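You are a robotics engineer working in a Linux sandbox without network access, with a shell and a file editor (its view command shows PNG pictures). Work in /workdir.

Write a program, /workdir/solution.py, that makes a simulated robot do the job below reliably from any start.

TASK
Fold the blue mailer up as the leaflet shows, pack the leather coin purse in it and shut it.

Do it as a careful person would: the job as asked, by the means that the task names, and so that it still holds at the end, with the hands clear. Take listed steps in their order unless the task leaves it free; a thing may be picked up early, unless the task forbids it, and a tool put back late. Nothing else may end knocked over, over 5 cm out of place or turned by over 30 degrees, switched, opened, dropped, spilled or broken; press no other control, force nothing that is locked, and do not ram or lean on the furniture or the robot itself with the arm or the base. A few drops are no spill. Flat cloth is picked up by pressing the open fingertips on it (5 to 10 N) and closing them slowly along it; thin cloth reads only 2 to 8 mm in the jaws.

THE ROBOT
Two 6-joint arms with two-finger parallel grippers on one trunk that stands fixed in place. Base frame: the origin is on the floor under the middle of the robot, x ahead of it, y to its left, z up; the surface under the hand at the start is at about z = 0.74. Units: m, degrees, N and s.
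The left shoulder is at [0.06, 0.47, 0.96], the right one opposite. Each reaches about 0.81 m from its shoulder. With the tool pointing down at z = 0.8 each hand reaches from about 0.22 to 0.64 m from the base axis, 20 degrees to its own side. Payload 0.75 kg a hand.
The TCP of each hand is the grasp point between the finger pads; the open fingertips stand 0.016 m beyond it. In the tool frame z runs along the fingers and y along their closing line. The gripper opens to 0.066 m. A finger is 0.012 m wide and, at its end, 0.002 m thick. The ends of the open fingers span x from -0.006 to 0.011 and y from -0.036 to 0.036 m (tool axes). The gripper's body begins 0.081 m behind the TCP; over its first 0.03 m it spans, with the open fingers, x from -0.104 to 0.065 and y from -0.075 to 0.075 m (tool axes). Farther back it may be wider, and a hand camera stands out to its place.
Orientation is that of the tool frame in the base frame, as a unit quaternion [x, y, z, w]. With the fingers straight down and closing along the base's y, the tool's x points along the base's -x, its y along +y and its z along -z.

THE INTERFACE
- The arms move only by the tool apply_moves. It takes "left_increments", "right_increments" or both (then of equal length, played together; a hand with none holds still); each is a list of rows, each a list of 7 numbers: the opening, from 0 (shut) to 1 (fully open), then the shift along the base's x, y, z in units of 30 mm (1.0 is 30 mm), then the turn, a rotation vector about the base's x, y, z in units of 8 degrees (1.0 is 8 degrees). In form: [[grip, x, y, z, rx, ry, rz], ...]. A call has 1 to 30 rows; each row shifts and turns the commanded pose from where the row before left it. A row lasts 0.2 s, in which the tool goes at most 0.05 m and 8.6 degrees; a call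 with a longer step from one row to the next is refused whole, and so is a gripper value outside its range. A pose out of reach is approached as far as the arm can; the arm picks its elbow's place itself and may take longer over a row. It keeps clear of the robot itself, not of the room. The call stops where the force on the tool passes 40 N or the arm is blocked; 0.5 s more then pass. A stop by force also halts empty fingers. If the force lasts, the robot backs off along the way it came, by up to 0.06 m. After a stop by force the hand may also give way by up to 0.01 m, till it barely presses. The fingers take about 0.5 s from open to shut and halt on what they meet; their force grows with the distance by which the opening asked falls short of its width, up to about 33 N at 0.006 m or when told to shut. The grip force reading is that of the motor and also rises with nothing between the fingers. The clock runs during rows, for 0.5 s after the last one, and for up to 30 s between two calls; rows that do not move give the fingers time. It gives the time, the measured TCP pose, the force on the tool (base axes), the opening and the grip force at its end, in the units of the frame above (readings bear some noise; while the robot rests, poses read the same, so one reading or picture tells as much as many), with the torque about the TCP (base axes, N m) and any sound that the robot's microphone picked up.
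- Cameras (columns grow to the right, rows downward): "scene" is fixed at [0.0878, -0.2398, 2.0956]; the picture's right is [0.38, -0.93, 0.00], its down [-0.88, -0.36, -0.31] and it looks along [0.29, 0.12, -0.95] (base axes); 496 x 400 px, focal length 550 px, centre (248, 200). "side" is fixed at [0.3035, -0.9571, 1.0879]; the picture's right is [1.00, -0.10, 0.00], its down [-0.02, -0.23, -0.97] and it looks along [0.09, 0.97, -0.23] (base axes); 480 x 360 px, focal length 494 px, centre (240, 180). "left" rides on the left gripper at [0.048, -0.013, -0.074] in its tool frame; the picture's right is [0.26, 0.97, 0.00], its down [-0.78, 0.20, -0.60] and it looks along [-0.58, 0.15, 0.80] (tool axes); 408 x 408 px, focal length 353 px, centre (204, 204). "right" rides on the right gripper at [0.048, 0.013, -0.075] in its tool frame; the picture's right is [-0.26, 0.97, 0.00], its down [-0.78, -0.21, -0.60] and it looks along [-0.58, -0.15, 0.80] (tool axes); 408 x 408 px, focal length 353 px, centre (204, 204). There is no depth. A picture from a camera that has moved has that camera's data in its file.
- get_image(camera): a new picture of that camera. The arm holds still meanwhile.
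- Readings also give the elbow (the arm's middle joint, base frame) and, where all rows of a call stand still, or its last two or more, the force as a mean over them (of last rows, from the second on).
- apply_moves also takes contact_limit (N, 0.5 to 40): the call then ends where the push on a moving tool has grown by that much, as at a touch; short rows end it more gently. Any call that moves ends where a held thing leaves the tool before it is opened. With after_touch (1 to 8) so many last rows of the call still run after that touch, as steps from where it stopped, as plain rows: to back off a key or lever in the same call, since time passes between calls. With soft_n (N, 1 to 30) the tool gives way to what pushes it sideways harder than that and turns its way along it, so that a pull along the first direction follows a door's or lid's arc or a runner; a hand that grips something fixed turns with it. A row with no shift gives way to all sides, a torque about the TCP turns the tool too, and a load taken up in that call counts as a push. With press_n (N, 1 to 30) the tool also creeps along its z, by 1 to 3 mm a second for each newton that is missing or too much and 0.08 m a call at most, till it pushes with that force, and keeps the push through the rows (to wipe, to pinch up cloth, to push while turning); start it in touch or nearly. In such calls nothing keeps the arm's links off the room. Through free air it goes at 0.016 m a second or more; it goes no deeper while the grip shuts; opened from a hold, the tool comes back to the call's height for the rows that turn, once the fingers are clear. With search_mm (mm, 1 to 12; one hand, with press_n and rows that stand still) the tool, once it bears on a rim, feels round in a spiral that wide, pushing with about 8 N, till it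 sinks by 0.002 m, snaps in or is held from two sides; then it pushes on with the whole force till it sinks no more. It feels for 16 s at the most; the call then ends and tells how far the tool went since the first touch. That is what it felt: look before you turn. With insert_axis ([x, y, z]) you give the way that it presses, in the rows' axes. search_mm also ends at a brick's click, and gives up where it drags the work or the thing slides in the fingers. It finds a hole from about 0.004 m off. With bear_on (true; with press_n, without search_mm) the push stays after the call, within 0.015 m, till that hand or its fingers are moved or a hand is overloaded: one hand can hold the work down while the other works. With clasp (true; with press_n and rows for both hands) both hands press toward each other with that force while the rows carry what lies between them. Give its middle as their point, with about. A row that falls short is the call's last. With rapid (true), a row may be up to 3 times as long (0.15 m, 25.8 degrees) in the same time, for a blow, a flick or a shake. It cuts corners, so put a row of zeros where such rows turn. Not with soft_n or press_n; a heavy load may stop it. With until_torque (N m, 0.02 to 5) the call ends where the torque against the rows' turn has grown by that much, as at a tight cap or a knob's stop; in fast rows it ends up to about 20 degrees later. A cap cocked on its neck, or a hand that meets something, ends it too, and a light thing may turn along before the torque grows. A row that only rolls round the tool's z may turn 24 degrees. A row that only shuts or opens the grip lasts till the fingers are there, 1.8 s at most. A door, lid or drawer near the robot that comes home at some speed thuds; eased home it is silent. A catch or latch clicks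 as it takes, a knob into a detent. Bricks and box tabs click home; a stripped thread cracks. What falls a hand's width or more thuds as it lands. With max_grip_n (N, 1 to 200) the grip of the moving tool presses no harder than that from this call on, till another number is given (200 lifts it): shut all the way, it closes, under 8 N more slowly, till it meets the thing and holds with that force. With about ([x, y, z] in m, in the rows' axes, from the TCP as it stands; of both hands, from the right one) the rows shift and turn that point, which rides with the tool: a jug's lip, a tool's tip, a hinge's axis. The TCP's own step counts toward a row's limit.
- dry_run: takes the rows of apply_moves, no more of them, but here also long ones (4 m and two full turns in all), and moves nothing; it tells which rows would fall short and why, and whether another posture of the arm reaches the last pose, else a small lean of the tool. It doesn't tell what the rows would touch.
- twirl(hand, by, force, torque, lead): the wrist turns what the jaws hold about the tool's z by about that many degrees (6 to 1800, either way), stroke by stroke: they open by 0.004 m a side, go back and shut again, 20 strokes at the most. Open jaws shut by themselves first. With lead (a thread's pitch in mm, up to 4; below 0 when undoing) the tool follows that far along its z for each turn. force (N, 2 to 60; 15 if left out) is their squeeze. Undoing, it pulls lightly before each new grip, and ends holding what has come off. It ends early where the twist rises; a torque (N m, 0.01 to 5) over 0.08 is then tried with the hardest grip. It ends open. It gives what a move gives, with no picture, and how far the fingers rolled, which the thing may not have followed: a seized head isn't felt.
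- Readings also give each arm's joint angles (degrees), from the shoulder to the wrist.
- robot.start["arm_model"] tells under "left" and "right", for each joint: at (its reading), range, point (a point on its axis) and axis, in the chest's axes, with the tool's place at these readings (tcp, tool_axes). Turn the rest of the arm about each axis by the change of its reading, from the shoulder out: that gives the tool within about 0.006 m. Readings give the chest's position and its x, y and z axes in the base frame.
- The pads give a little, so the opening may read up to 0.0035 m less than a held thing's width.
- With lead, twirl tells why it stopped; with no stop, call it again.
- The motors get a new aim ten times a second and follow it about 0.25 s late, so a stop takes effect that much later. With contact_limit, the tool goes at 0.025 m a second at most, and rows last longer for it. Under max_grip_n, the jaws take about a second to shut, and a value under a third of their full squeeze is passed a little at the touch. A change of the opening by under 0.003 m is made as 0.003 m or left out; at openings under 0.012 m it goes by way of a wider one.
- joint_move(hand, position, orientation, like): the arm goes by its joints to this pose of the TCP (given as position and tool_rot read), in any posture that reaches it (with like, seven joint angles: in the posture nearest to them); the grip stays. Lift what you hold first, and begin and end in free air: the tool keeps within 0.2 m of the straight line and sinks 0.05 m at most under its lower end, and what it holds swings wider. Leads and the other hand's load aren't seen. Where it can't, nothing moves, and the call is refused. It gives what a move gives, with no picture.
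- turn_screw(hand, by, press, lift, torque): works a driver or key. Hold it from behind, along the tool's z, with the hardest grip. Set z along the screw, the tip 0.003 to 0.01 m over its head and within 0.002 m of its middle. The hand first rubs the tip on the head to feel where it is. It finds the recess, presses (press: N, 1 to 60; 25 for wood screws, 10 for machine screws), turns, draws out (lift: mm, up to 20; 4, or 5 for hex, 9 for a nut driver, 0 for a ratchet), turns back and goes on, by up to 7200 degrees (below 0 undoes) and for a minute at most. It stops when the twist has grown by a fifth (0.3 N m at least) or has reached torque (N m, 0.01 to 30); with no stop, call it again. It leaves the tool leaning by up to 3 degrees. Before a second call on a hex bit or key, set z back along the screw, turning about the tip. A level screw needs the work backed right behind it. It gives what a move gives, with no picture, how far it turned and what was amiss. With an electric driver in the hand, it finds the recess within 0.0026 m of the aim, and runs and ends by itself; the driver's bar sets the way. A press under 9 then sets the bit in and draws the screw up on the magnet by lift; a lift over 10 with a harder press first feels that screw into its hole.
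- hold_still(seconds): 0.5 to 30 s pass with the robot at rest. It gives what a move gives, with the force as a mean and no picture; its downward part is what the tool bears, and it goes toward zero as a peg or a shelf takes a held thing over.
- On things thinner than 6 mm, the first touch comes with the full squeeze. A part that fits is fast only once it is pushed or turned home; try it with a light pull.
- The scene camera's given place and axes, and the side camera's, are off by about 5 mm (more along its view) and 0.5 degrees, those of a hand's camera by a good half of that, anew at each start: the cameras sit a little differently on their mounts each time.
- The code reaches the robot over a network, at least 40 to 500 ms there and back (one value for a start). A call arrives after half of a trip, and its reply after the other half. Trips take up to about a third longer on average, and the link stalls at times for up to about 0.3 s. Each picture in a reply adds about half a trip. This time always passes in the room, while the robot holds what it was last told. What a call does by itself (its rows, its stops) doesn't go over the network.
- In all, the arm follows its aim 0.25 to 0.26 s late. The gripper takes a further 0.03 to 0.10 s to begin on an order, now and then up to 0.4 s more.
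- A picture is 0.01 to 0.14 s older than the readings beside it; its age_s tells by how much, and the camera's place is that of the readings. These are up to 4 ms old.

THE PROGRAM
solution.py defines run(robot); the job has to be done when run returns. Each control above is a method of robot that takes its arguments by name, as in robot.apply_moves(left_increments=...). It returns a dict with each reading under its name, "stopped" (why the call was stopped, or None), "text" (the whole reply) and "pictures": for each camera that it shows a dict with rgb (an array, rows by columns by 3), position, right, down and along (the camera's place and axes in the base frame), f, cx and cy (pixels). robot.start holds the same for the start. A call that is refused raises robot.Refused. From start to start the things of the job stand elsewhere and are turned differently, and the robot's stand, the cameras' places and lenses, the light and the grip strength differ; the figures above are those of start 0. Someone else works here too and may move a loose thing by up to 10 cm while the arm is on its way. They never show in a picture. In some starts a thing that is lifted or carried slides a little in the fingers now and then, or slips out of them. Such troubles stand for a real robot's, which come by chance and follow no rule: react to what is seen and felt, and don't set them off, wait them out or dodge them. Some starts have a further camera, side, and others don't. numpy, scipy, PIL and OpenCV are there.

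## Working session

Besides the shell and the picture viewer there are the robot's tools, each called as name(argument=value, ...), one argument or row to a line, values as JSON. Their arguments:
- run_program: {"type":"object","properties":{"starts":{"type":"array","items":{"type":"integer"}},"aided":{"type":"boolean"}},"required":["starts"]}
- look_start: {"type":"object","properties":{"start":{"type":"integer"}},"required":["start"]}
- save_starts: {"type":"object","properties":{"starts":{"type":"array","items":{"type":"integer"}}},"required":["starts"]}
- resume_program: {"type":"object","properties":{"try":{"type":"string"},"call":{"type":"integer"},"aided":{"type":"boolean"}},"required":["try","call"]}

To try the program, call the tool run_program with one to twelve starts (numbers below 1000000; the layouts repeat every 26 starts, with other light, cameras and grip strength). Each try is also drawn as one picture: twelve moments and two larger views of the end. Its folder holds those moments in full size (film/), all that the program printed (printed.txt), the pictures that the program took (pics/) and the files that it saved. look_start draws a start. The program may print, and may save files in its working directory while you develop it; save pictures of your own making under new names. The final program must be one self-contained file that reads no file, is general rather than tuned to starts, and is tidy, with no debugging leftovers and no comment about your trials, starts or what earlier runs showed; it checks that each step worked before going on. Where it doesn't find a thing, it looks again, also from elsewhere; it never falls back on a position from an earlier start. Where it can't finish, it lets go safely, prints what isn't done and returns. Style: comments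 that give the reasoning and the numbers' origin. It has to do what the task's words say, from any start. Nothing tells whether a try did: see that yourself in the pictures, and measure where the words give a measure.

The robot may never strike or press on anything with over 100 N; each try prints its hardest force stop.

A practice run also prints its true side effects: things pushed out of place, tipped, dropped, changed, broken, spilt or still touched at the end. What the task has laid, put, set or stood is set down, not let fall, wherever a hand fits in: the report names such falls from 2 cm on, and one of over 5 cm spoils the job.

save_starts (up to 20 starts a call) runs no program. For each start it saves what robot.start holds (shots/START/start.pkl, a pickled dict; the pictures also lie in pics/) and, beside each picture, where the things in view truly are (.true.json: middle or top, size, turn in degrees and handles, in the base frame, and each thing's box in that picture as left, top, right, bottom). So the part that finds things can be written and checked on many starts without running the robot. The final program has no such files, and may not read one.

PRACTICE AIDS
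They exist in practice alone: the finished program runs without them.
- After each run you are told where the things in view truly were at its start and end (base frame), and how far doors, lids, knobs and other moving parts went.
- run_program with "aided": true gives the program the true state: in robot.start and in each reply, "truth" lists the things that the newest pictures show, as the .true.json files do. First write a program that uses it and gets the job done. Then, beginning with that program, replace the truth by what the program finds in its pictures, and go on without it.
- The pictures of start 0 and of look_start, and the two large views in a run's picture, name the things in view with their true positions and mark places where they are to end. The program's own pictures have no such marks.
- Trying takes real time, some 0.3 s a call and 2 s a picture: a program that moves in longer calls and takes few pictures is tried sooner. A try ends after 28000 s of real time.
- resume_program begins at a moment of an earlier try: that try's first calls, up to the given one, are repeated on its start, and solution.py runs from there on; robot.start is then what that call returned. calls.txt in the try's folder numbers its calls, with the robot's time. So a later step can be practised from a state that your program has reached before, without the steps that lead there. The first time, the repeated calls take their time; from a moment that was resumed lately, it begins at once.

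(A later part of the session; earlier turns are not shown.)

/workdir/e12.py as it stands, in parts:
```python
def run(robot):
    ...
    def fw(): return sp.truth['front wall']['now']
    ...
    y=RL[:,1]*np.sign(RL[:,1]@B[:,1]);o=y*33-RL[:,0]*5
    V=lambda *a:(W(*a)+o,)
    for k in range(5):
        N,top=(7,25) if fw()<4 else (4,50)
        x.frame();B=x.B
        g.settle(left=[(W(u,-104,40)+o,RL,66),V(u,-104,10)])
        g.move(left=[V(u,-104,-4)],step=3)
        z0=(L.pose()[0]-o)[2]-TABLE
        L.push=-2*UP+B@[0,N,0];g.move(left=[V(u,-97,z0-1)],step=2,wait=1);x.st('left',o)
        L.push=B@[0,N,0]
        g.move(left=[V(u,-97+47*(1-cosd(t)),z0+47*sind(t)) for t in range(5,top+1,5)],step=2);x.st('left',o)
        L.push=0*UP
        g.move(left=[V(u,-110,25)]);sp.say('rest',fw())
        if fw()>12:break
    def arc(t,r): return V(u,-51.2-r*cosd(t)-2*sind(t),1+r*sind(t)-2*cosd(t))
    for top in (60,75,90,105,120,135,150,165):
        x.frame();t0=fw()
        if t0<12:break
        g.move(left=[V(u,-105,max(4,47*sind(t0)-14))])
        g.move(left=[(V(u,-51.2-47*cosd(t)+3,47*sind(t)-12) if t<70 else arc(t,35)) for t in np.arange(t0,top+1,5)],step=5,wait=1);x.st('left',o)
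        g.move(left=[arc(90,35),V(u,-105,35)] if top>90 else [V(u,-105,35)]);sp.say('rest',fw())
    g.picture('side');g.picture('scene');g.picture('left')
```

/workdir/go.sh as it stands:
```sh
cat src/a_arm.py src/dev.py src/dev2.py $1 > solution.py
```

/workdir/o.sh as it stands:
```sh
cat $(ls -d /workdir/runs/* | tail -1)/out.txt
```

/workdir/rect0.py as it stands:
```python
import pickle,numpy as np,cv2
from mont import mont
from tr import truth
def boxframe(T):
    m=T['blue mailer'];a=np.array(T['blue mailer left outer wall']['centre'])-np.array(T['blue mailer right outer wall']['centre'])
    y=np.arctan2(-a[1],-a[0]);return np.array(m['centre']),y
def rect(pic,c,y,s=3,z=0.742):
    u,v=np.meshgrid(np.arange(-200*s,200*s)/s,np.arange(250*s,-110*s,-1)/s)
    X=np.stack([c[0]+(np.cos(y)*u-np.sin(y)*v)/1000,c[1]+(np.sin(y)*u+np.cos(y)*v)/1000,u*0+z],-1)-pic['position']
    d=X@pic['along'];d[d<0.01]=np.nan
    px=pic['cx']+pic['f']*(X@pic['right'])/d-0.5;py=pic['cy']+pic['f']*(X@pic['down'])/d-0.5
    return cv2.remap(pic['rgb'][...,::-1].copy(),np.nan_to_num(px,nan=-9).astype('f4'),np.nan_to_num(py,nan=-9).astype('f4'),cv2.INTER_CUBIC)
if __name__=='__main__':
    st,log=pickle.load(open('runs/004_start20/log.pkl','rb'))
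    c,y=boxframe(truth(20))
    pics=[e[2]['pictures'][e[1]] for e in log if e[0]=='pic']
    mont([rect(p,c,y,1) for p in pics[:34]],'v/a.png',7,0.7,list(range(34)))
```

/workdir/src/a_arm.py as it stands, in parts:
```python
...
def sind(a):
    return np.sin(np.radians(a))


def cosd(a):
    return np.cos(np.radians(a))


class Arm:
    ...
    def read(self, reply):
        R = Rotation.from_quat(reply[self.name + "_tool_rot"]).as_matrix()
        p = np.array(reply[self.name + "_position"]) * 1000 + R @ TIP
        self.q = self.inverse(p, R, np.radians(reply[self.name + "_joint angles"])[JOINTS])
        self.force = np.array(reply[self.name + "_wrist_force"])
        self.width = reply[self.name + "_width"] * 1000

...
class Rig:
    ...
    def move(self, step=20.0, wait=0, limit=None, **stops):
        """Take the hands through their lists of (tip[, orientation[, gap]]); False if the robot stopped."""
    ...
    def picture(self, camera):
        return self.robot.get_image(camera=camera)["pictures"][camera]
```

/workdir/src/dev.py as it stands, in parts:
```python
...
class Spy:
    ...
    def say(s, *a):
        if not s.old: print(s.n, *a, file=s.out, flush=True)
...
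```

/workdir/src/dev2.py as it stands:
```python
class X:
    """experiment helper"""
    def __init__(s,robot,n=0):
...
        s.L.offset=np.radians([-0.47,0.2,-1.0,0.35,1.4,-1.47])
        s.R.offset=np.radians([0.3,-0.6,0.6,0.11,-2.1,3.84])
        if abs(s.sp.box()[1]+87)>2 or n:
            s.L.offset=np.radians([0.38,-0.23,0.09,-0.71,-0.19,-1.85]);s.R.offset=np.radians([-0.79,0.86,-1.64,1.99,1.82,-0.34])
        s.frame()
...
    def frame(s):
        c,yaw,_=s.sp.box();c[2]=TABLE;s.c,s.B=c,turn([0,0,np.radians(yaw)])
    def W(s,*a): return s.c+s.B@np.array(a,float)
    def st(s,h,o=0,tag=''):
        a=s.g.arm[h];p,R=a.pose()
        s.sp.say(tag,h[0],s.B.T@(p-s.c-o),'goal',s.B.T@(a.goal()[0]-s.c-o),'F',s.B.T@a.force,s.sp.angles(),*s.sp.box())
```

```bash
cd /workdir; sh o.sh
```

```text
7  r [34.5  6.4  1.4] goal [35.  5. -1.] F [-7.9  5.5 25.1]  [384.  64. 741.] -94.0 0
12  l [-30.6 -96.9   0.5] goal [-30.  -97.   -0.6] F [-11.5 -20.    4.5]  [384.  64. 741.] -95.0 0
13  l [-32.  -80.7  25.3] goal [-30.  -92.6  20.2] F [-2.3 -3.3 -8.3] FW=1 [386.  63. 741.] -96.0 0
14 rest 1.3
19  l [-29.7 -97.8   0.4] goal [-30.  -97.   -1.2] F [-12.5 -21.4  11.8] FW=1 [386.  63. 741.] -96.0 0
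20  l [-30.2 -94.4  15.8] goal [-30.  -92.6  19.7] F [ -2.5 -11.6 -10.5] FW=20 [387.  62. 741.] -97.0 0
21 rest 4.2
26  l [-28.9 -98.2   0.7] goal [-30.  -97.   -0.7] F [-10.3 -14.    4.7] FW=4 [387.  62. 741.] -97.0 0
27  l [-29.2 -74.2  39.1] goal [-30.  -80.2  36.3] F [-2.1 -3.2 -6.8] FW=6 [387.  62. 741.] -97.0 0
28 rest 5.5
33  l [-28.6 -97.6   0.3] goal [-30.  -97.   -0.8] F [ -6.7 -13.7   7.7] FW=6 [387.  62. 741.] -97.0 0
34  l [-29.  -77.4  37.1] goal [-30.  -80.2  36.2] F [ 0.4 -7.7 -7.7] FW=57 [387.  62. 741.] -97.0 0
35 rest 25.5
37  l [-29.4 -74.8  29.1] goal [-30.  -71.3  28.9] F [-3.  -8.6 -5.5] FW=59 [387.  62. 741.] -97.0 0
38 rest 27.9
40  l [-29.4 -66.9  30.6] goal [-30.  -63.4  33.9] F [ -9.  -13.3   0.3] FW=69 [387.  62. 741.] -97.0 0
41 rest 32.6
43  l [-29.4 -58.9  34.5] goal [-30.  -54.7  35.9] F [ -8.6 -14.3   1.7] FW=80 [387.  62. 741.] -97.0 0
44 rest 38.9
46  l [-29.9 -47.6  34.2] goal [-30.  -44.7  35.5] F [ -9.1 -15.1   4.3] FW=97 [387.  62. 741.] -97.0 0
47 rest 48.1
49  l [-29.3 -39.   32.1] goal [-30.  -36.5  32.8] F [-10.2 -14.9   3.9] FW=113 [387.  62. 741.] -97.0 0
50 rest 55.8
52  l [-29.3 -29.1  27.2] goal [-30.  -27.5  26.8] F [-10.  -14.3   4.3] FW=132 [387.  62. 741.] -97.0 0
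53 rest 66.7
55  l [-28.4 -25.9  24.3] goal [-30.  -23.   21.9] F [-10.7 -15.4   7.7] FW=139 LFE=-5 RFE=-5 [387.  62. 741.] -97.0 0
56 rest 73.1
58  l [-28.1 -22.3  19.7] goal [-30.  -18.3  13.1] F [-13.3 -17.5  17.4] FW=148 LFE=-26 RFE=-26 [387.  62. 741.] -97.0 0
59 rest 80.2
```

```bash
cd /workdir
python3 - <<'EOF'
s=open('e12.py').read()
s="RESUME=('024_start20',52)\n"+s.replace("""x.st('left',o)
        g.move(left=[arc(90,35)""","""x.st('left',o)
        if top==135: sp.hold_still(seconds=30);x.st('left',o)
        g.move(left=[arc(90,35)""").replace("(60,75,90,105,120,135,150,165)","(60,75,90,105,120,135,136,136,136,180)")
s=s.replace("    g.picture('side')","""    for t in(50,30,10):
        g.move(left=[V(u,-80,65),V(u,-40,65)]+[V(u,-51.2-38*cosd(a)+4*sind(a),1+38*sind(a)+4*cosd(a)) for a in range(100,t-1,-10)],step=5);x.st('left',o)
        g.move(left=[V(u,-80,65)]);sp.say('rest',fw())
    sp.hold_still(seconds=30);sp.say('rest',fw())
    g.picture('side')""")
open('e13.py','w').write(s)
EOF
sh go.sh e13.py
```

```text
(no output)
```

resume_program(
  try="024_start20",
  call=52,
  aided=true,
)

```text
start 20: the program ran to its end; ended at 227 s after 27 calls; force stops 0; side effects: pk mailer is still touched; picture: runs/025_start20/film.png
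truly, at the start (base frame, m): blue mailer middle [0.383, 0.064, 0.741], turned -94.0 degrees; leather coin purse middle [0.456, -0.198, 0.752], turned 50.0 degrees; blue mailer inside top [0.387, 0.063, 0.742], turned -94.0 degrees; blue mailer left outer wall middle [0.391, 0.174, 0.741], turned to -0.0 degrees (shut 90.0, open 0.0); blue mailer left wall top middle [0.393, 0.201, 0.741], turned to -0.0 degrees (shut 90.0, open 0.0); blue mailer left inner wall middle [0.395, 0.226, 0.741], turned to 0.0 degrees (shut 90.0, open 0.0); blue mailer left front ear middle [0.318, 0.175, 0.741], turned to -0.0 degrees (shut 90.0, open 0.0); blue mailer left back ear middle [0.464, 0.164, 0.741], turned to 0.0 degrees (shut 90.0, open 0.0); blue mailer front wall middle [0.309, 0.069, 0.741], turned to 0.0 degrees (shut 90.0, open 0.0); blue mailer back wall middle [0.458, 0.058, 0.741], turned to -0.0 degrees (shut 90.0, open 0.0); blue mailer left lid wing middle [0.54, 0.146, 0.741], turned to 0.0 degrees (shut 90.0, open 0.0); blue mailer lid middle [0.531, 0.052, 0.741], turned to -0.0 degrees (shut 90.0, open 0.0); blue mailer right outer wall middle [0.375, -0.047, 0.741], turned to -0.0 degrees (shut 90.0, open 0.0); blue mailer right front ear middle [0.302, -0.037, 0.741], turned to -0.0 degrees (shut 90.0, open 0.0); blue mailer right back ear middle [0.448, -0.048, 0.741], turned to 0.0 degrees (shut 90.0, open 0.0); blue mailer right inner wall middle [0.371, -0.099, 0.741], turned to 0.0 degrees (shut 90.0, open 0.0)
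truly, at the end (base frame, m): blue mailer middle [0.377, 0.067, 0.741], turned -97.0 degrees; leather coin purse middle [0.456, -0.198, 0.752], turned 50.0 degrees; blue mailer inside top [0.381, 0.067, 0.742], turned -97.0 degrees; blue mailer right outer wall middle [0.364, -0.043, 0.741], turned to 0.3 degrees (shut 90.0, open 0.0); blue mailer front wall middle [0.322, 0.074, 0.764], turned to 78.7 degrees (shut 90.0, open 0.0); blue mailer back wall middle [0.452, 0.058, 0.741], turned to 0.3 degrees (shut 90.0, open 0.0); blue mailer right back ear middle [0.438, -0.047, 0.741], turned to 0.1 degrees (shut 90.0, open 0.0); blue mailer right wall top middle [0.361, -0.069, 0.742], turned to -0.0 degrees (shut 90.0, open 0.0); blue mailer right front ear middle [0.3, -0.028, 0.761], turned to -28.5 degrees (shut 90.0, open 0.0); blue mailer left front ear middle [0.324, 0.178, 0.761], turned to -28.4 degrees (shut 90.0, open 0.0); blue mailer right inner wall middle [0.358, -0.095, 0.742], turned to -0.0 degrees (shut 90.0, open 0.0); blue mailer left outer wall middle [0.39, 0.177, 0.741], turned to 0.1 degrees (shut 90.0, open 0.0); blue mailer lid middle [0.525, 0.05, 0.742], turned to 0.0 degrees (shut 90.0, open 0.0); blue mailer right lid wing middle [0.515, -0.044, 0.742], turned to 0.0 degrees (shut 90.0, open 0.0); blue mailer left wall top middle [0.393, 0.204, 0.741], turned to -0.0 degrees (shut 90.0, open 0.0); blue mailer left back ear middle [0.462, 0.164, 0.741], turned to 0.1 degrees (shut 90.0, open 0.0)
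truly, parts that move: blue mailer left outer wall turns from 90 (shut) to 0 (open) degrees: -0 at the start, -0 to 0.1 on the way, 0.1 at the end; blue mailer left wall top turns from 90 (shut) to 0 (open) degrees: -0 at the start, -0 to -0 on the way, -0 at the end; blue mailer left inner wall turns from 90 (shut) to 0 (open) degrees: 0 at the start, 0 to 0 on the way, -0 at the end; blue mailer left front ear turns from 90 (shut) to 0 (open) degrees: -0 at the start, -77.7 to -0 on the way, -28.4 at the end; blue mailer left back ear turns from 90 (shut) to 0 (open) degrees: 0 at the start, 0 to 0.1 on the way, 0.1 at the end; blue mailer front wall turns from 90 (shut) to 0 (open) degrees: 0 at the start, 0 to 162.4 on the way, 78.7 at the end; blue mailer back wall turns from 90 (shut) to 0 (open) degrees: -0 at the start, -0 to 0.3 on the way, 0.3 at the end; blue mailer left lid wing turns from 90 (shut) to 0 (open) degrees: 0 at the start, 0 to 0 on the way, 0 at the end
```

```bash
cd /workdir; sh o.sh
```

```text
52  l [-29.3 -29.1  27.2] goal [-30.  -27.5  26.8] F [-10.  -14.3   4.3] FW=132 [387.  62. 741.] -97.0 0
53  l [-29.3 -29.1  27.2] goal [-30.  -27.5  26.8] F [-10.  -14.3   4.3] FW=136 [387.  62. 741.] -97.0 0
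54 rest 80.6
56  l [-28.8 -30.1  27.6] goal [-30.  -27.6  26.9] F [ -9.5 -13.1   4.7] FW=130 [387.  62. 741.] -97.0 0
57 rest 80.6
59  l [-28.6 -29.6  27.4] goal [-30.  -27.6  26.9] F [ -8.  -12.7   4.1] FW=131 [387.  62. 741.] -97.0 0
60 rest 80.6
62  l [-29.3 -29.   27.4] goal [-30.  -27.6  26.9] F [ -8.7 -13.3   4.6] FW=132 [387.  62. 741.] -97.0 0
63 rest 80.6
66  l [-28.8 -17.   12.6] goal [-30.  -16.2   2.6] F [-15.1 -19.8  20.6] FW=162 LFE=-78 RFE=-78 [387.  62. 741.] -97.0 0
67 rest 89.8
69  l [-28.2 -56.4  45.8] goal [-30.  -72.6  32.7] F [ 7.8 19.6 -1.5] FW=80 LFE=-36 RFE=-37 [386.  63. 741.] -97.0 0
70 rest 82.8
71  l [-28.8 -58.8  44.9] goal [-30.  -82.1  23.5] F [-1.6 17.9 21.3] FW=80 LFE=-32 RFE=-33 [383.  64. 741.] -96.0 0
72 rest 83.3
74  l [-26.9 -59.6  42. ] goal [-30.  -87.9  11.5] F [-3.5 16.4 31.9] FW=78 LFE=-28 RFE=-29 [381.  65. 741.] -96.0 0
75 rest 78.6
76 rest 78.7
```

```bash
cd /workdir && ls && cat src/a_arm.py
```

```text
an1.py
an2.py
an3.py
an4.py
cal0.py
e1.py
e10.py
e11.py
e12.py
e13.py
e2.py
e3.py
e4.py
e5.py
e6.py
e7.py
e8.py
e9.py
fit0.py
geo0.py
go.sh
kin0.py
kp0.py
lib0.py
lib1.py
mont.py
o.sh
pics
rect0.py
runs
shots
solution.py
src
start0
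top.py
tr.py
v
import numpy as np
import cv2
from scipy.ndimage import map_coordinates
from scipy.spatial.transform import Rotation

# Lengths are in mm throughout; only the calls to the robot use metres.
HANDS = ("left", "right")
SIDE = {"left": -1, "right": 1}       # the end of the mailer that each hand is nearer to
TABLE = 740.0
UP = np.array([0.0, 0.0, 1.0])
TIP = np.array([5.0, 0.0, 16.0])      # middle of the shut fingertips, tool frame
OPEN = 66.0
STIFFNESS = np.array([150.0, 280.0, 280.0, 25.0, 80.0, 25.0])   # of the joints, N m / rad
SAG = np.array([0, 0.19, 0.15, 0.7, 0.5, 0])                     # degrees per N m of gravity
FRICTION = np.array([0.18, 0.43, 0.45, 0.14, 0.26, 0.2])         # degrees by which a turning joint trails
FRICTION_PER_LOAD = np.array([0, 0.12, 0, 0, 0, 0])
JOINTS = [0, 1, 3, 4, 5, 6]           # the third of the seven readings is a dummy


def unit(v):
    v = np.asarray(v, float)
    return v / np.linalg.norm(v)


def turn(rotvec):
    return cv2.Rodrigues(np.asarray(rotvec, float))[0]


def rotvec(matrix):
    return Rotation.from_matrix(matrix).as_rotvec()


def axes(z, x_hint):
    """Tool orientation with the fingers along z and the camera's side towards x_hint."""
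    z = unit(z)
    x = unit(np.asarray(x_hint, float) - z * (z @ x_hint))
    return np.column_stack([x, np.cross(z, x), z])


def sind(a):
    return np.sin(np.radians(a))


def cosd(a):
    return np.cos(np.radians(a))


class Arm:
    def __init__(self, start, name):
        self.name = name
        model = start["arm_model"][name]
        chest = np.array([0.0, 0.0, start["chest position"][2]]) * 1000
        self.q_model = np.radians(model["at"])[JOINTS]
        self.points = np.array(model["point"])[JOINTS] * 1000 + chest
        self.axes = np.array([unit(model["axis"][j]) for j in JOINTS])
        self.limits = np.radians(model["range"])[JOINTS]
        self.tool = Rotation.from_matrix(np.array(model["tool_axes"]).T).as_matrix()
        self.tip = np.array(model["tcp"]) * 1000 + chest + self.tool @ TIP
        self.offset = np.zeros(6)     # true joint angles minus the read ones
        self.trim = np.zeros((2, 6))  # learnt extra lead of a joint that turns up (row 0) or down (row 1)
        self.read(start)
        self.forget_command()
        self.gap = OPEN

    def forward(self, q, jacobian=False):
        R, t = np.eye(3), np.zeros(3)
        points, directions = np.zeros((6, 3)), np.zeros((6, 3))
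        for j in range(6):
            points[j], directions[j] = R @ self.points[j] + t, R @ self.axes[j]
            R = R @ turn(self.axes[j] * (q[j] - self.q_model[j]))
            t = points[j] - R @ self.points[j]
        p, R = R @ self.tip + t, R @ self.tool
        if jacobian:
            self.joints = points
            return p, R, np.vstack([np.cross(directions, p - points).T, directions.T])
        return p, R

    def inverse(self, p, R, q):
        scale = np.array([1, 1, 1, 200, 200, 200.0])
        q = q.copy()
        for _ in range(60):
            p1, R1, J = self.forward(q, True)
            error = np.r_[p - p1, rotvec(R @ R1.T)] * scale
            if np.abs(error).max() < 0.01:
                break
            J = J * scale[:, None]
            step = np.linalg.solve(J.T @ J + 4 * np.eye(6), J.T @ error)
            q += step * min(1, 0.3 / np.abs(step).max())
        return q

    def read(self, reply):
        R = Rotation.from_quat(reply[self.name + "_tool_rot"]).as_matrix()
        p = np.array(reply[self.name + "_position"]) * 1000 + R @ TIP
        self.q = self.inverse(p, R, np.radians(reply[self.name + "_joint angles"])[JOINTS])
        self.force = np.array(reply[self.name + "_wrist_force"])
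        self.width = reply[self.name + "_width"] * 1000

    def forget_command(self):
        self.way, self.push = np.zeros(6), np.zeros(3)
        self.guess_command()

    def guess_command(self):
        """A row that falls short leaves the command where the arm got to."""
        self.aim, self.anchor = self.q.copy(), self.q.copy()
        self.command = self.forward(self.aim + self.lead())

    def pose(self):
        return self.forward(self.q + self.offset)

    def goal(self):
        return self.forward(self.aim + self.offset)

    def lead(self):
        """How far the command has to lead the joints: their sag under gravity, friction and push."""
        p, R, J = self.forward(self.aim, True)
        shoulder, elbow, wrist = self.joints[[1, 2, 4]]
        load = np.zeros(6)
        for centre, kg, n in (((shoulder + elbow) / 2, 0.8, 2), ((elbow + wrist) / 2, 0.75, 3), (wrist + 90 * R[:, 2], 0.75, 6)):
            load[:n] += (np.cross(centre - self.joints, -9.81e-3 * kg * UP) * J[3:].T).sum(1)[:n]
        drag = FRICTION + FRICTION_PER_LOAD * np.abs(load)
        trim = np.where(self.way > 0, self.trim[0], self.trim[1]) * np.abs(self.way)
        return np.radians(self.way * drag - SAG * load) + trim + J[:3].T @ self.push / 1000 / STIFFNESS

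    def row(self, p, R, gap):
        """The row that brings the true fingertips to (p, R)."""
        self.aim = self.inverse(p, R, self.aim + self.offset) - self.offset
        # Play of 0.05 degrees keeps the lead from flipping on a joint that barely moves.
        play = np.radians(0.05)
        moved = np.abs(self.aim - self.anchor) > play
        self.way[moved] = np.sign(self.aim - self.anchor)[moved]
        self.anchor = np.clip(self.anchor, self.aim - play, self.aim + play)
        p1, R1 = self.forward(self.aim + self.lead())
        p0, R0 = self.command
        shift, spin = (p1 - R1 @ TIP) - (p0 - R0 @ TIP), np.degrees(rotvec(R1 @ R0.T))
        scale = min(1, 49 / (np.linalg.norm(shift) + 1e-9), 8.5 / (np.linalg.norm(spin) + 1e-9))
        # The robot counts in 0.1 mm and 0.01 degrees; rounding here keeps both sums alike.
        shift, spin = np.round(shift * scale, 1), np.round(spin * scale, 2)
        R1 = turn(np.radians(spin)) @ R0
        self.command = (p0 - R0 @ TIP + shift + R1 @ TIP, R1)
        self.gap = gap
        return [float(v) for v in (gap / OPEN, *shift / 30, *spin / 8)]

    def learn(self):
        """After a free move, what is left of the error goes into the lead for that direction."""
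        error = np.clip(self.aim - self.q, -0.01, 0.01)
        self.trim[(self.way < 0).astype(int), range(6)] += 0.7 * error
        self.trim = np.clip(self.trim, -0.012, 0.012)


def glide(start, end, step=20.0, degrees=5.0):
    """Evenly spaced (tip, orientation, gap) from start, exclusive, to end."""
    (p0, R0, _), (p1, R1, gap) = start, end
    spin = rotvec(R1 @ R0.T)
    n = int(max(1, np.ceil(np.linalg.norm(p1 - p0) / step), np.ceil(np.degrees(np.linalg.norm(spin)) / degrees)))
    return [(p0 + (p1 - p0) * k / n, turn(spin * k / n) @ R0, gap) for k in range(1, n + 1)]


class Rig:
    def __init__(self, robot):
        self.robot = robot
        self.arm = {h: Arm(robot.start, h) for h in HANDS}
        self.reply = robot.start

    def path(self, hand, stops, step):
        arm = self.arm[hand]
        last, rows = (*arm.goal(), arm.gap), []
        for stop in stops:
            stop = tuple(stop) + (None,) * (3 - len(stop))
            stop = (np.asarray(stop[0], float),) + tuple(b if a is None else a for a, b in zip(stop[1:], last[1:]))
            rows += glide(last, stop, step)
            last = stop
        return rows

    def move(self, step=20.0, wait=0, limit=None, **stops):
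        """Take the hands through their lists of (tip[, orientation[, gap]]); False if the robot stopped."""
        paths = {h: self.path(h, s, step) for h, s in stops.items()}
        n = max(map(len, paths.values())) + wait
        for first in range(0, n, 30):
            args = {h + "_increments": [self.arm[h].row(*path[min(k, len(path) - 1)])
                                        for k in range(first, min(n, first + 30))] for h, path in paths.items()}
            if limit:
                args["contact_limit"] = limit
            self.reply = self.robot.apply_moves(**args)
            for arm in self.arm.values():
                arm.read(self.reply)
            if self.reply["stopped"]:
                for h in paths:
                    self.arm[h].forget_command()
                return False
            for h in paths:
                if h + " hand out of reach" in self.reply["text"]:
                    self.arm[h].guess_command()
                    return False
        return True

    def settle(self, tolerance=1.0, rounds=2, **stops):
        """A free move that is repeated until the readings agree with the last stop."""
        self.move(wait=1, **stops)
        for _ in range(rounds):
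            off = {h: [self.arm[h].goal()] for h in stops
                   if np.linalg.norm(self.arm[h].pose()[0] - self.arm[h].goal()[0]) > tolerance}
            if not off:
                break
            for h in off:
                self.arm[h].learn()
            self.move(wait=1, **off)

    def jump(self, hand, p, R):
        """A move by the joints; it also tells exactly which pose the robot is commanded to."""
        arm = self.arm[hand]
        aim = arm.inverse(p, R, arm.q + arm.offset) - arm.offset
        p1, R1 = arm.forward(aim)
        position, quaternion = np.round((p1 - R1 @ TIP) / 1000, 4), Rotation.from_matrix(R1).as_quat()
        self.reply = self.robot.joint_move(hand=hand, position=position.tolist(), orientation=quaternion.tolist())
        arm.read(self.reply)
        arm.forget_command()
        arm.command = (position * 1000 + R1 @ TIP, R1)

    def picture(self, camera):
        return self.robot.get_image(camera=camera)["pictures"][camera]
```

```bash
cd /workdir && cat src/dev.py src/dev2.py e12.py e13.py go.sh o.sh
```

```text
# ---------------- development only
import pickle, os, sys, atexit
np.set_printoptions(suppress=True, linewidth=200, precision=1)
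RESUME = None
class Spy:
    def __init__(s, robot):
        s.robot = robot; s.start = robot.start; s.Refused = robot.Refused; s.n = 0; s.ex = None; s.old = []
        s.out = open('out.txt', 'w'); s.f = open('log.pkl', 'wb')
        if RESUME:
            L = load_log(RESUME[0]); s.start = L[0]; s.old = [e for e in L[1:] if e[0] <= RESUME[1]]
        pickle.dump(s.start, s.f)
        s.truth = {}; s.see(s.start)
    def see(s, r):
        for t in r.get('truth', []): s.truth[t['name'].replace('blue mailer ', '')] = t
        if 'truth' in r: s.fresh = [t['name'].replace('blue mailer ', '') for t in r['truth']]
    def __getattr__(s, name):
        def f(**kw):
            if s.old:
                _, nm, k, r = s.old.pop(0)
                if nm != name or str(k) != str(kw): print(s.n, 'REPLAY MISMATCH', name, nm, file=s.out, flush=True)
            else:
                try: r = getattr(s.robot, name)(**kw)
                except s.robot.Refused as e: r = dict(refused=str(e))
            s.n += 1
            pickle.dump((s.n, name, kw, r), s.f); s.f.flush()
            if 'refused' in r: s.say('REFUSED', name, r['refused'][:200]); raise s.robot.Refused(r['refused'])
            s.see(r)
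            if name != 'get_image':
                ex = [l for l in r['text'].split('\n') if l and not l.startswith(('left_', 'right_', 'time_s', 'chest', 'stops so far', 'every row')) and 'joints allow a turn' not in l]
                if ex and ex != s.ex: s.say('TEXT', str(ex)[:200])
                s.ex = ex
            return r
        return f
    def say(s, *a):
        if not s.old: print(s.n, *a, file=s.out, flush=True)
    def angles(s):
        ab = lambda n: ''.join(w[0] for w in n.split()).upper() if n != 'lid' else 'LID'
        return ' '.join(f"{ab(n)}={t['now']:.0f}" for n, t in sorted(s.truth.items()) if 'now' in t and abs(t['now']) >= 1 and n in s.fresh)
    def box(s):
        t = s.truth['blue mailer']; return np.array(t['centre']) * 1000, t['yaw'], t.get('tilt')
def load_log(name):
    L = []
    with open(f'/workdir/runs/{name}/log.pkl', 'rb') as f:
        while True:
            try: L.append(pickle.load(f))
            except EOFError: return L
class X:
    """experiment helper"""
    def __init__(s,robot,n=0):
        s.sp=Spy(robot);s.g=Rig(s.sp);s.L=s.g.arm['left'];s.R=s.g.arm['right']
        s.L.offset=np.radians([-0.47,0.2,-1.0,0.35,1.4,-1.47])
        s.R.offset=np.radians([0.3,-0.6,0.6,0.11,-2.1,3.84])
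        if abs(s.sp.box()[1]+87)>2 or n:
            s.L.offset=np.radians([0.38,-0.23,0.09,-0.71,-0.19,-1.85]);s.R.offset=np.radians([-0.79,0.86,-1.64,1.99,1.82,-0.34])
        s.frame()
        for h in HANDS*(n==0): s.g.jump(h,*s.g.arm[h].pose())
    def frame(s):
        c,yaw,_=s.sp.box();c[2]=TABLE;s.c,s.B=c,turn([0,0,np.radians(yaw)])
    def W(s,*a): return s.c+s.B@np.array(a,float)
    def st(s,h,o=0,tag=''):
        a=s.g.arm[h];p,R=a.pose()
        s.sp.say(tag,h[0],s.B.T@(p-s.c-o),'goal',s.B.T@(a.goal()[0]-s.c-o),'F',s.B.T@a.force,s.sp.angles(),*s.sp.box())
def run(robot):
    x=X(robot);g,sp,L,Rr,W,B=x.g,x.sp,x.L,x.R,x.W,x.B
    RR=B@axes([-sind(35),0,-cosd(35)],[0,-1,0])
    g.settle(right=[(W(35,5,100),RR,0),(W(35,5,15),)])
    g.move(right=[(W(35,5,-1),)],step=3)
    Rr.push=-27*UP;g.move(right=[Rr.goal()]);x.st('right')
    u=-30
    def fw(): return sp.truth['front wall']['now']
    lean,roll=15,6
    RL=B@turn([np.radians(roll),0,0])@axes([sind(lean),0,-cosd(lean)],[-1,0,0])
    y=RL[:,1]*np.sign(RL[:,1]@B[:,1]);o=y*33-RL[:,0]*5
    V=lambda *a:(W(*a)+o,)
    for k in range(5):
        N,top=(7,25) if fw()<4 else (4,50)
        x.frame();B=x.B
        g.settle(left=[(W(u,-104,40)+o,RL,66),V(u,-104,10)])
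        g.move(left=[V(u,-104,-4)],step=3)
        z0=(L.pose()[0]-o)[2]-TABLE
        L.push=-2*UP+B@[0,N,0];g.move(left=[V(u,-97,z0-1)],step=2,wait=1);x.st('left',o)
        L.push=B@[0,N,0]
        g.move(left=[V(u,-97+47*(1-cosd(t)),z0+47*sind(t)) for t in range(5,top+1,5)],step=2);x.st('left',o)
        L.push=0*UP
        g.move(left=[V(u,-110,25)]);sp.say('rest',fw())
        if fw()>12:break
    def arc(t,r): return V(u,-51.2-r*cosd(t)-2*sind(t),1+r*sind(t)-2*cosd(t))
    for top in (60,75,90,105,120,135,150,165):
        x.frame();t0=fw()
        if t0<12:break
        g.move(left=[V(u,-105,max(4,47*sind(t0)-14))])
        g.move(left=[(V(u,-51.2-47*cosd(t)+3,47*sind(t)-12) if t<70 else arc(t,35)) for t in np.arange(t0,top+1,5)],step=5,wait=1);x.st('left',o)
        g.move(left=[arc(90,35),V(u,-105,35)] if top>90 else [V(u,-105,35)]);sp.say('rest',fw())
    g.picture('side');g.picture('scene');g.picture('left')
RESUME=('024_start20',52)
def run(robot):
    x=X(robot);g,sp,L,Rr,W,B=x.g,x.sp,x.L,x.R,x.W,x.B
    RR=B@axes([-sind(35),0,-cosd(35)],[0,-1,0])
    g.settle(right=[(W(35,5,100),RR,0),(W(35,5,15),)])
    g.move(right=[(W(35,5,-1),)],step=3)
    Rr.push=-27*UP;g.move(right=[Rr.goal()]);x.st('right')
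    u=-30
    def fw(): return sp.truth['front wall']['now']
    lean,roll=15,6
    RL=B@turn([np.radians(roll),0,0])@axes([sind(lean),0,-cosd(lean)],[-1,0,0])
    y=RL[:,1]*np.sign(RL[:,1]@B[:,1]);o=y*33-RL[:,0]*5
    V=lambda *a:(W(*a)+o,)
    for k in range(5):
        N,top=(7,25) if fw()<4 else (4,50)
        x.frame();B=x.B
        g.settle(left=[(W(u,-104,40)+o,RL,66),V(u,-104,10)])
        g.move(left=[V(u,-104,-4)],step=3)
        z0=(L.pose()[0]-o)[2]-TABLE
        L.push=-2*UP+B@[0,N,0];g.move(left=[V(u,-97,z0-1)],step=2,wait=1);x.st('left',o)
        L.push=B@[0,N,0]
        g.move(left=[V(u,-97+47*(1-cosd(t)),z0+47*sind(t)) for t in range(5,top+1,5)],step=2);x.st('left',o)
        L.push=0*UP
        g.move(left=[V(u,-110,25)]);sp.say('rest',fw())
        if fw()>12:break
    def arc(t,r): return V(u,-51.2-r*cosd(t)-2*sind(t),1+r*sind(t)-2*cosd(t))
    for top in (60,75,90,105,120,135,136,136,136,180):
        x.frame();t0=fw()
        if t0<12:break
        g.move(left=[V(u,-105,max(4,47*sind(t0)-14))])
        g.move(left=[(V(u,-51.2-47*cosd(t)+3,47*sind(t)-12) if t<70 else arc(t,35)) for t in np.arange(t0,top+1,5)],step=5,wait=1);x.st('left',o)
        if top==135: sp.hold_still(seconds=30);x.st('left',o)
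        g.move(left=[arc(90,35),V(u,-105,35)] if top>90 else [V(u,-105,35)]);sp.say('rest',fw())
    for t in(50,30,10):
        g.move(left=[V(u,-80,65),V(u,-40,65)]+[V(u,-51.2-38*cosd(a)+4*sind(a),1+38*sind(a)+4*cosd(a)) for a in range(100,t-1,-10)],step=5);x.st('left',o)
        g.move(left=[V(u,-80,65)]);sp.say('rest',fw())
    sp.hold_still(seconds=30);sp.say('rest',fw())
    g.picture('side');g.picture('scene');g.picture('left')
cat src/a_arm.py src/dev.py src/dev2.py $1 > solution.py
cat $(ls -d /workdir/runs/* | tail -1)/out.txt
```

```bash
cd /workdir && ls v runs start0/pics shots/20 shots/20/pics; cat fit0.py; cat cal0.py
```

```text
runs:
003_start3
004_start17
004_start20
005_start17
006_start17
007_start17
008_start17
009_start17
010_start17
011_start17
012_start17
013_start17
014_start17
015_start17
016_start17
017_start17
017_start20
017_start9
018_start17
019_start17
020_start17
021_start20
022_start20
023_start20
024_start20
025_start20

shots/20:
pics
start.pkl

shots/20/pics:
000_left.json
000_left.png
000_left.true.json
000_right.json
000_right.png
000_right.true.json
000_scene.json
000_scene.png
000_scene.true.json
000_side.json
000_side.png
000_side.true.json

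start0/pics:
000_left.json
000_left.png
000_right.json
000_right.png
000_scene.json
000_scene.png
000_side.json
000_side.png

v:
a.png
avg.png
b.png
c.png
d.png
import pickle,numpy as np,cv2
from scipy.spatial.transform import Rotation as Rot
from scipy.ndimage import map_coordinates
from rect0 import *
HALF=[(0,-88),(7.4,-91.2),(10.5,-98.6),(84.2,-98.6),(84.2,-96.7),(105,-95.4),(130,-81),(130,-58),(127,-54.2),(127,-52.2),(134.3,-52.2),(134.3,-48.7),(185.5,-45.5),(185.5,-10),(185.5,-5),(185.5,0),(185.5,5),(185.5,10),
(185.5,45.5),(134.3,48.7),(134.3,52.2),(127,52.2),(127,54.2),(130,58),(130,81),(105,95.4),(84.2,96.7),(84.2,98.6),(77.1,98.6),(77.1,101.3),(88,106),(96,113.3),(106.4,127.8),(114.8,143.5),(114.8,180),(77.1,192.5),(77.1,198.4),(72,198.4),(72,219),(70.3,227),(66,234),(59,238.7),(51,240.3),(0,240.3)]
def samples(half,ds=4):
    poly=np.array(half+[(-u,v) for u,v in half[-2:0:-1]],float);P=[];N=[]
    for a,b in zip(poly,np.roll(poly,-1,0)):
        L=np.linalg.norm(b-a)
        if L<8: continue
        t=(b-a)/L
        for s in np.arange(2,L-1.9,ds): P.append(a+t*s);N.append([t[1],-t[0]])
    return np.array(P)/1000,np.array(N)
def proj(X,C,M,pic):
    Y=(X-C)@M;z=np.maximum(Y[:,2],1e-3)
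    return np.c_[pic['cx']-0.5+pic['f']*Y[:,0]/z,pic['cy']-0.5+pic['f']*Y[:,1]/z]
def fit(pic,c,y,half=HALF,z=0.742):
    P,N=samples(half);R2=np.array([[np.cos(y),-np.sin(y)],[np.sin(y),np.cos(y)]])
    X=np.c_[P@R2.T+c[:2],np.full(len(P),z)];Nw=np.c_[N@R2.T,0*P[:,0]];Tw=np.c_[-Nw[:,1],Nw[:,0],0*P[:,0]]
    im=pic['rgb'].astype('f4');D=im[...,2]-im[...,0];Lm=im.sum(2)
    C=pic['position'].copy();M=Rot.from_matrix(np.c_[pic['right'],pic['down'],pic['along']]).as_matrix();C0=C.copy();M0=M.copy()
    for rng in(40,40,25,15,8,5,3,3):
        p=proj(X,C,M,pic);t=proj(X+Tw*1e-3,C,M,pic)-p;t/=np.linalg.norm(t,axis=1)[:,None]+1e-9
        n=np.c_[t[:,1],-t[:,0]];n*=np.sign(((proj(X+Nw*1e-3,C,M,pic)-p)*n).sum(1))[:,None]
        s=np.arange(-rng-4,rng+4.01,0.5);q=p[:,None]+n[:,None]*s[None,:,None]
        d=map_coordinates(D,[q[...,1],q[...,0]],order=1,cval=np.nan)
        ins=d[:,:-16];out=d[:,16:];gr=d[:,7:-9]-d[:,9:-7]
        ok=(ins>35)&(out<-15);sc=np.where(ok,np.nan_to_num(gr),0)*(1-0.3*np.abs(s[8:-8])/rng)
        k=sc.argmax(1);good=sc.max(1)>8
        off=np.zeros(len(p))
        for i in np.where(good)[0]:
            seg=d[i,k[i]:k[i]+17];lv=seg[0]*0.5;j=np.argmax(seg<lv);off[i]=s[k[i]+j-1]+0.5*(seg[j-1]-lv)/(seg[j-1]-seg[j]+1e-6)
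        tgt=p+n*off[:,None]
        for it in range(4):
            def res(x):
                return ((proj(X[good],C+x[:3],Rot.from_rotvec(x[3:]).as_matrix()@M,pic)-tgt[good])*n[good]).sum(1)
            r=res(np.zeros(6));Jm=np.array([(res(e*1e-5)-r)/1e-5 for e in np.eye(6)]).T
            w=1/(1+(r/(rng/6))**2)/(rng/6)**2
            pr=np.diag([1/0.01**2]*3+[1/0.05**2]*3);x0=np.r_[C-C0,Rot.from_matrix(M@M0.T).as_rotvec()]
            H=Jm.T@(Jm*w[:,None])+pr;x=-np.linalg.solve(H,Jm.T@(w*r)+pr@x0)
            C=C+x[:3];M=Rot.from_rotvec(x[3:]).as_matrix()@M
    o=dict(pic);o.update(position=C,right=M[:,0],down=M[:,1],along=M[:,2],n=good.sum(),rms=np.median(np.abs(r)),cov=np.linalg.inv(H))
    return o
if __name__=='__main__':
    acc=[]
    for s in(17,20):
        st,log=pickle.load(open(f'runs/004_start{s}/log.pkl','rb'))
        c,y=boxframe(truth(s))
        for e in log:
            if e[0]!='pic' or e[1] not in('left','right'):continue
            p=e[2]['pictures'][e[1]];o=fit(p,c,y)
            if o['n']>70 and o['rms']<0.8:
                im=rect(o,c,y,5).astype('f4');im[im.sum(2)<190]=np.nan;acc.append(im[:,1000:].astype('f2'));acc.append(im[:,999::-1].astype('f2'))
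    print(len(acc))
    im=np.nan_to_num(np.vstack([np.nanmedian(np.array([a[i:i+100] for a in acc],'f4'),0) for i in range(0,1800,100)])).astype('u1')
    cv2.imwrite('v/avg.png',im)
from fit0 import *
from kin0 import *
from scipy.optimize import least_squares
np.set_printoptions(suppress=True,linewidth=200,precision=2)
def grav(k,q):
    p,R,Jm,P,A=k.fk(q,True)
    pts=[((P[1]+P[2])/2,0.8,2),((P[2]+P[4])/2,0.75,3),(P[4]+R[:,2]*0.09,0.75,6)]
    t=np.zeros(6)
    for x,m,n in pts:
        for i in range(n): t[i]+=np.cross(x-P[i],[0,0,-9.81*m])@A[i]
    return t,Jm
for s in(17,20):
    st,log=pickle.load(open(f'runs/004_start{s}/log.pkl','rb'))
    c,y=boxframe(truth(s))
    for h in('left','right'):
        k=Kin(st,h);D=[]
        for e in log:
            if e[0]=='move': cm=e[1][h]
            if e[0]!='pic' or e[1]!=h:continue
            p=e[2]['pictures'][h];o=fit(p,c,y);r=e[3]
            if o['n']<50 or o['rms']>0.8: continue
            q=k.ik(np.array(r[h+'_position']),Rot.from_quat(r[h+'_tool_rot']).as_matrix(),np.radians(r[h+'_joint angles'])[J])
            qc=k.ik(cm[0],Rot.from_quat(cm[1]).as_matrix(),q)
            M0=np.c_[p['right'],p['down'],p['along']];M=np.c_[o['right'],o['down'],o['along']]
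            err=np.r_[o['position']-p['position'],Rot.from_matrix(M@M0.T).as_rotvec()]
            t,Jm=grav(k,q);pt,R=k.fk(q)
            Jc=Jm.copy();Jc[:3]+=np.cross(Jm[3:].T,p['position']-pt).T
            tip=err[:3]+np.cross(err[3:],pt+R[:,2]*.016-p['position'])
            D.append((err,Jc,R,t,qc-q,o['cov'],pt+R[:,2]*.016-p['position']))
            if s==17 and h=='left':print(o['n'],round(o['rms'],2),'tip',tip*1000,'rot',np.degrees(err[3:]),'sd',np.sqrt(np.diag(o['cov']))[:3]*1000,t)
        for name,use in(('off',[0]),('off+mount',[0,1]),('+grav',[0,1,2]),('+back',[0,1,2,3]),('+base',[0,1,2,3,4])):
            A=[];b=[];L=[]
            for err,Jc,R,t,dq,cov,lev in D:
                blocks=[Jc*0.03,np.block([[R*0.003,0*R],[0*R,R*0.005]]),Jc*t*np.array([.01,.01,.01,.05,.05,.05]),Jc*np.tanh(dq/0.005)*0.01,np.eye(6)*0.003]
                A.append(np.hstack([blocks[i] for i in use]));b.append(err)
                S=np.eye(6);S[:3,3:]=-np.array([[0,-lev[2],lev[1]],[lev[2],0,-lev[0]],[-lev[1],lev[0],0]]);L.append(S)
            Ws=[np.linalg.inv(np.linalg.cholesky(d[5]+np.diag([.0005**2]*3+[.002**2]*3))) for d in D]
            def solve(idx):
                AA=np.vstack([Ws[i]@A[i] for i in idx]);bb=np.hstack([Ws[i]@b[i] for i in idx])
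                return np.linalg.solve(AA.T@AA+np.eye(AA.shape[1]),AA.T@bb)
            n=len(D);res=np.array([L[i]@(b[i]-A[i]@solve([j for j in range(n) if j!=i])) for i in range(n)])
            print(s,h,n,name,'loo tip rms',np.sqrt((res**2).mean(0))[:3]*1000,np.degrees(np.sqrt((res**2).mean(0))[3:]))
            if name=='+back':
                x=solve(range(n));print('   off',np.degrees(x[:6]*.03),'mount',x[6:9]*3,np.degrees(x[9:12]*.005),'grav deg/Nm',np.degrees(x[12:18]*np.array([.01,.01,.01,.05,.05,.05])),'back',np.degrees(x[18:]*.01))
```

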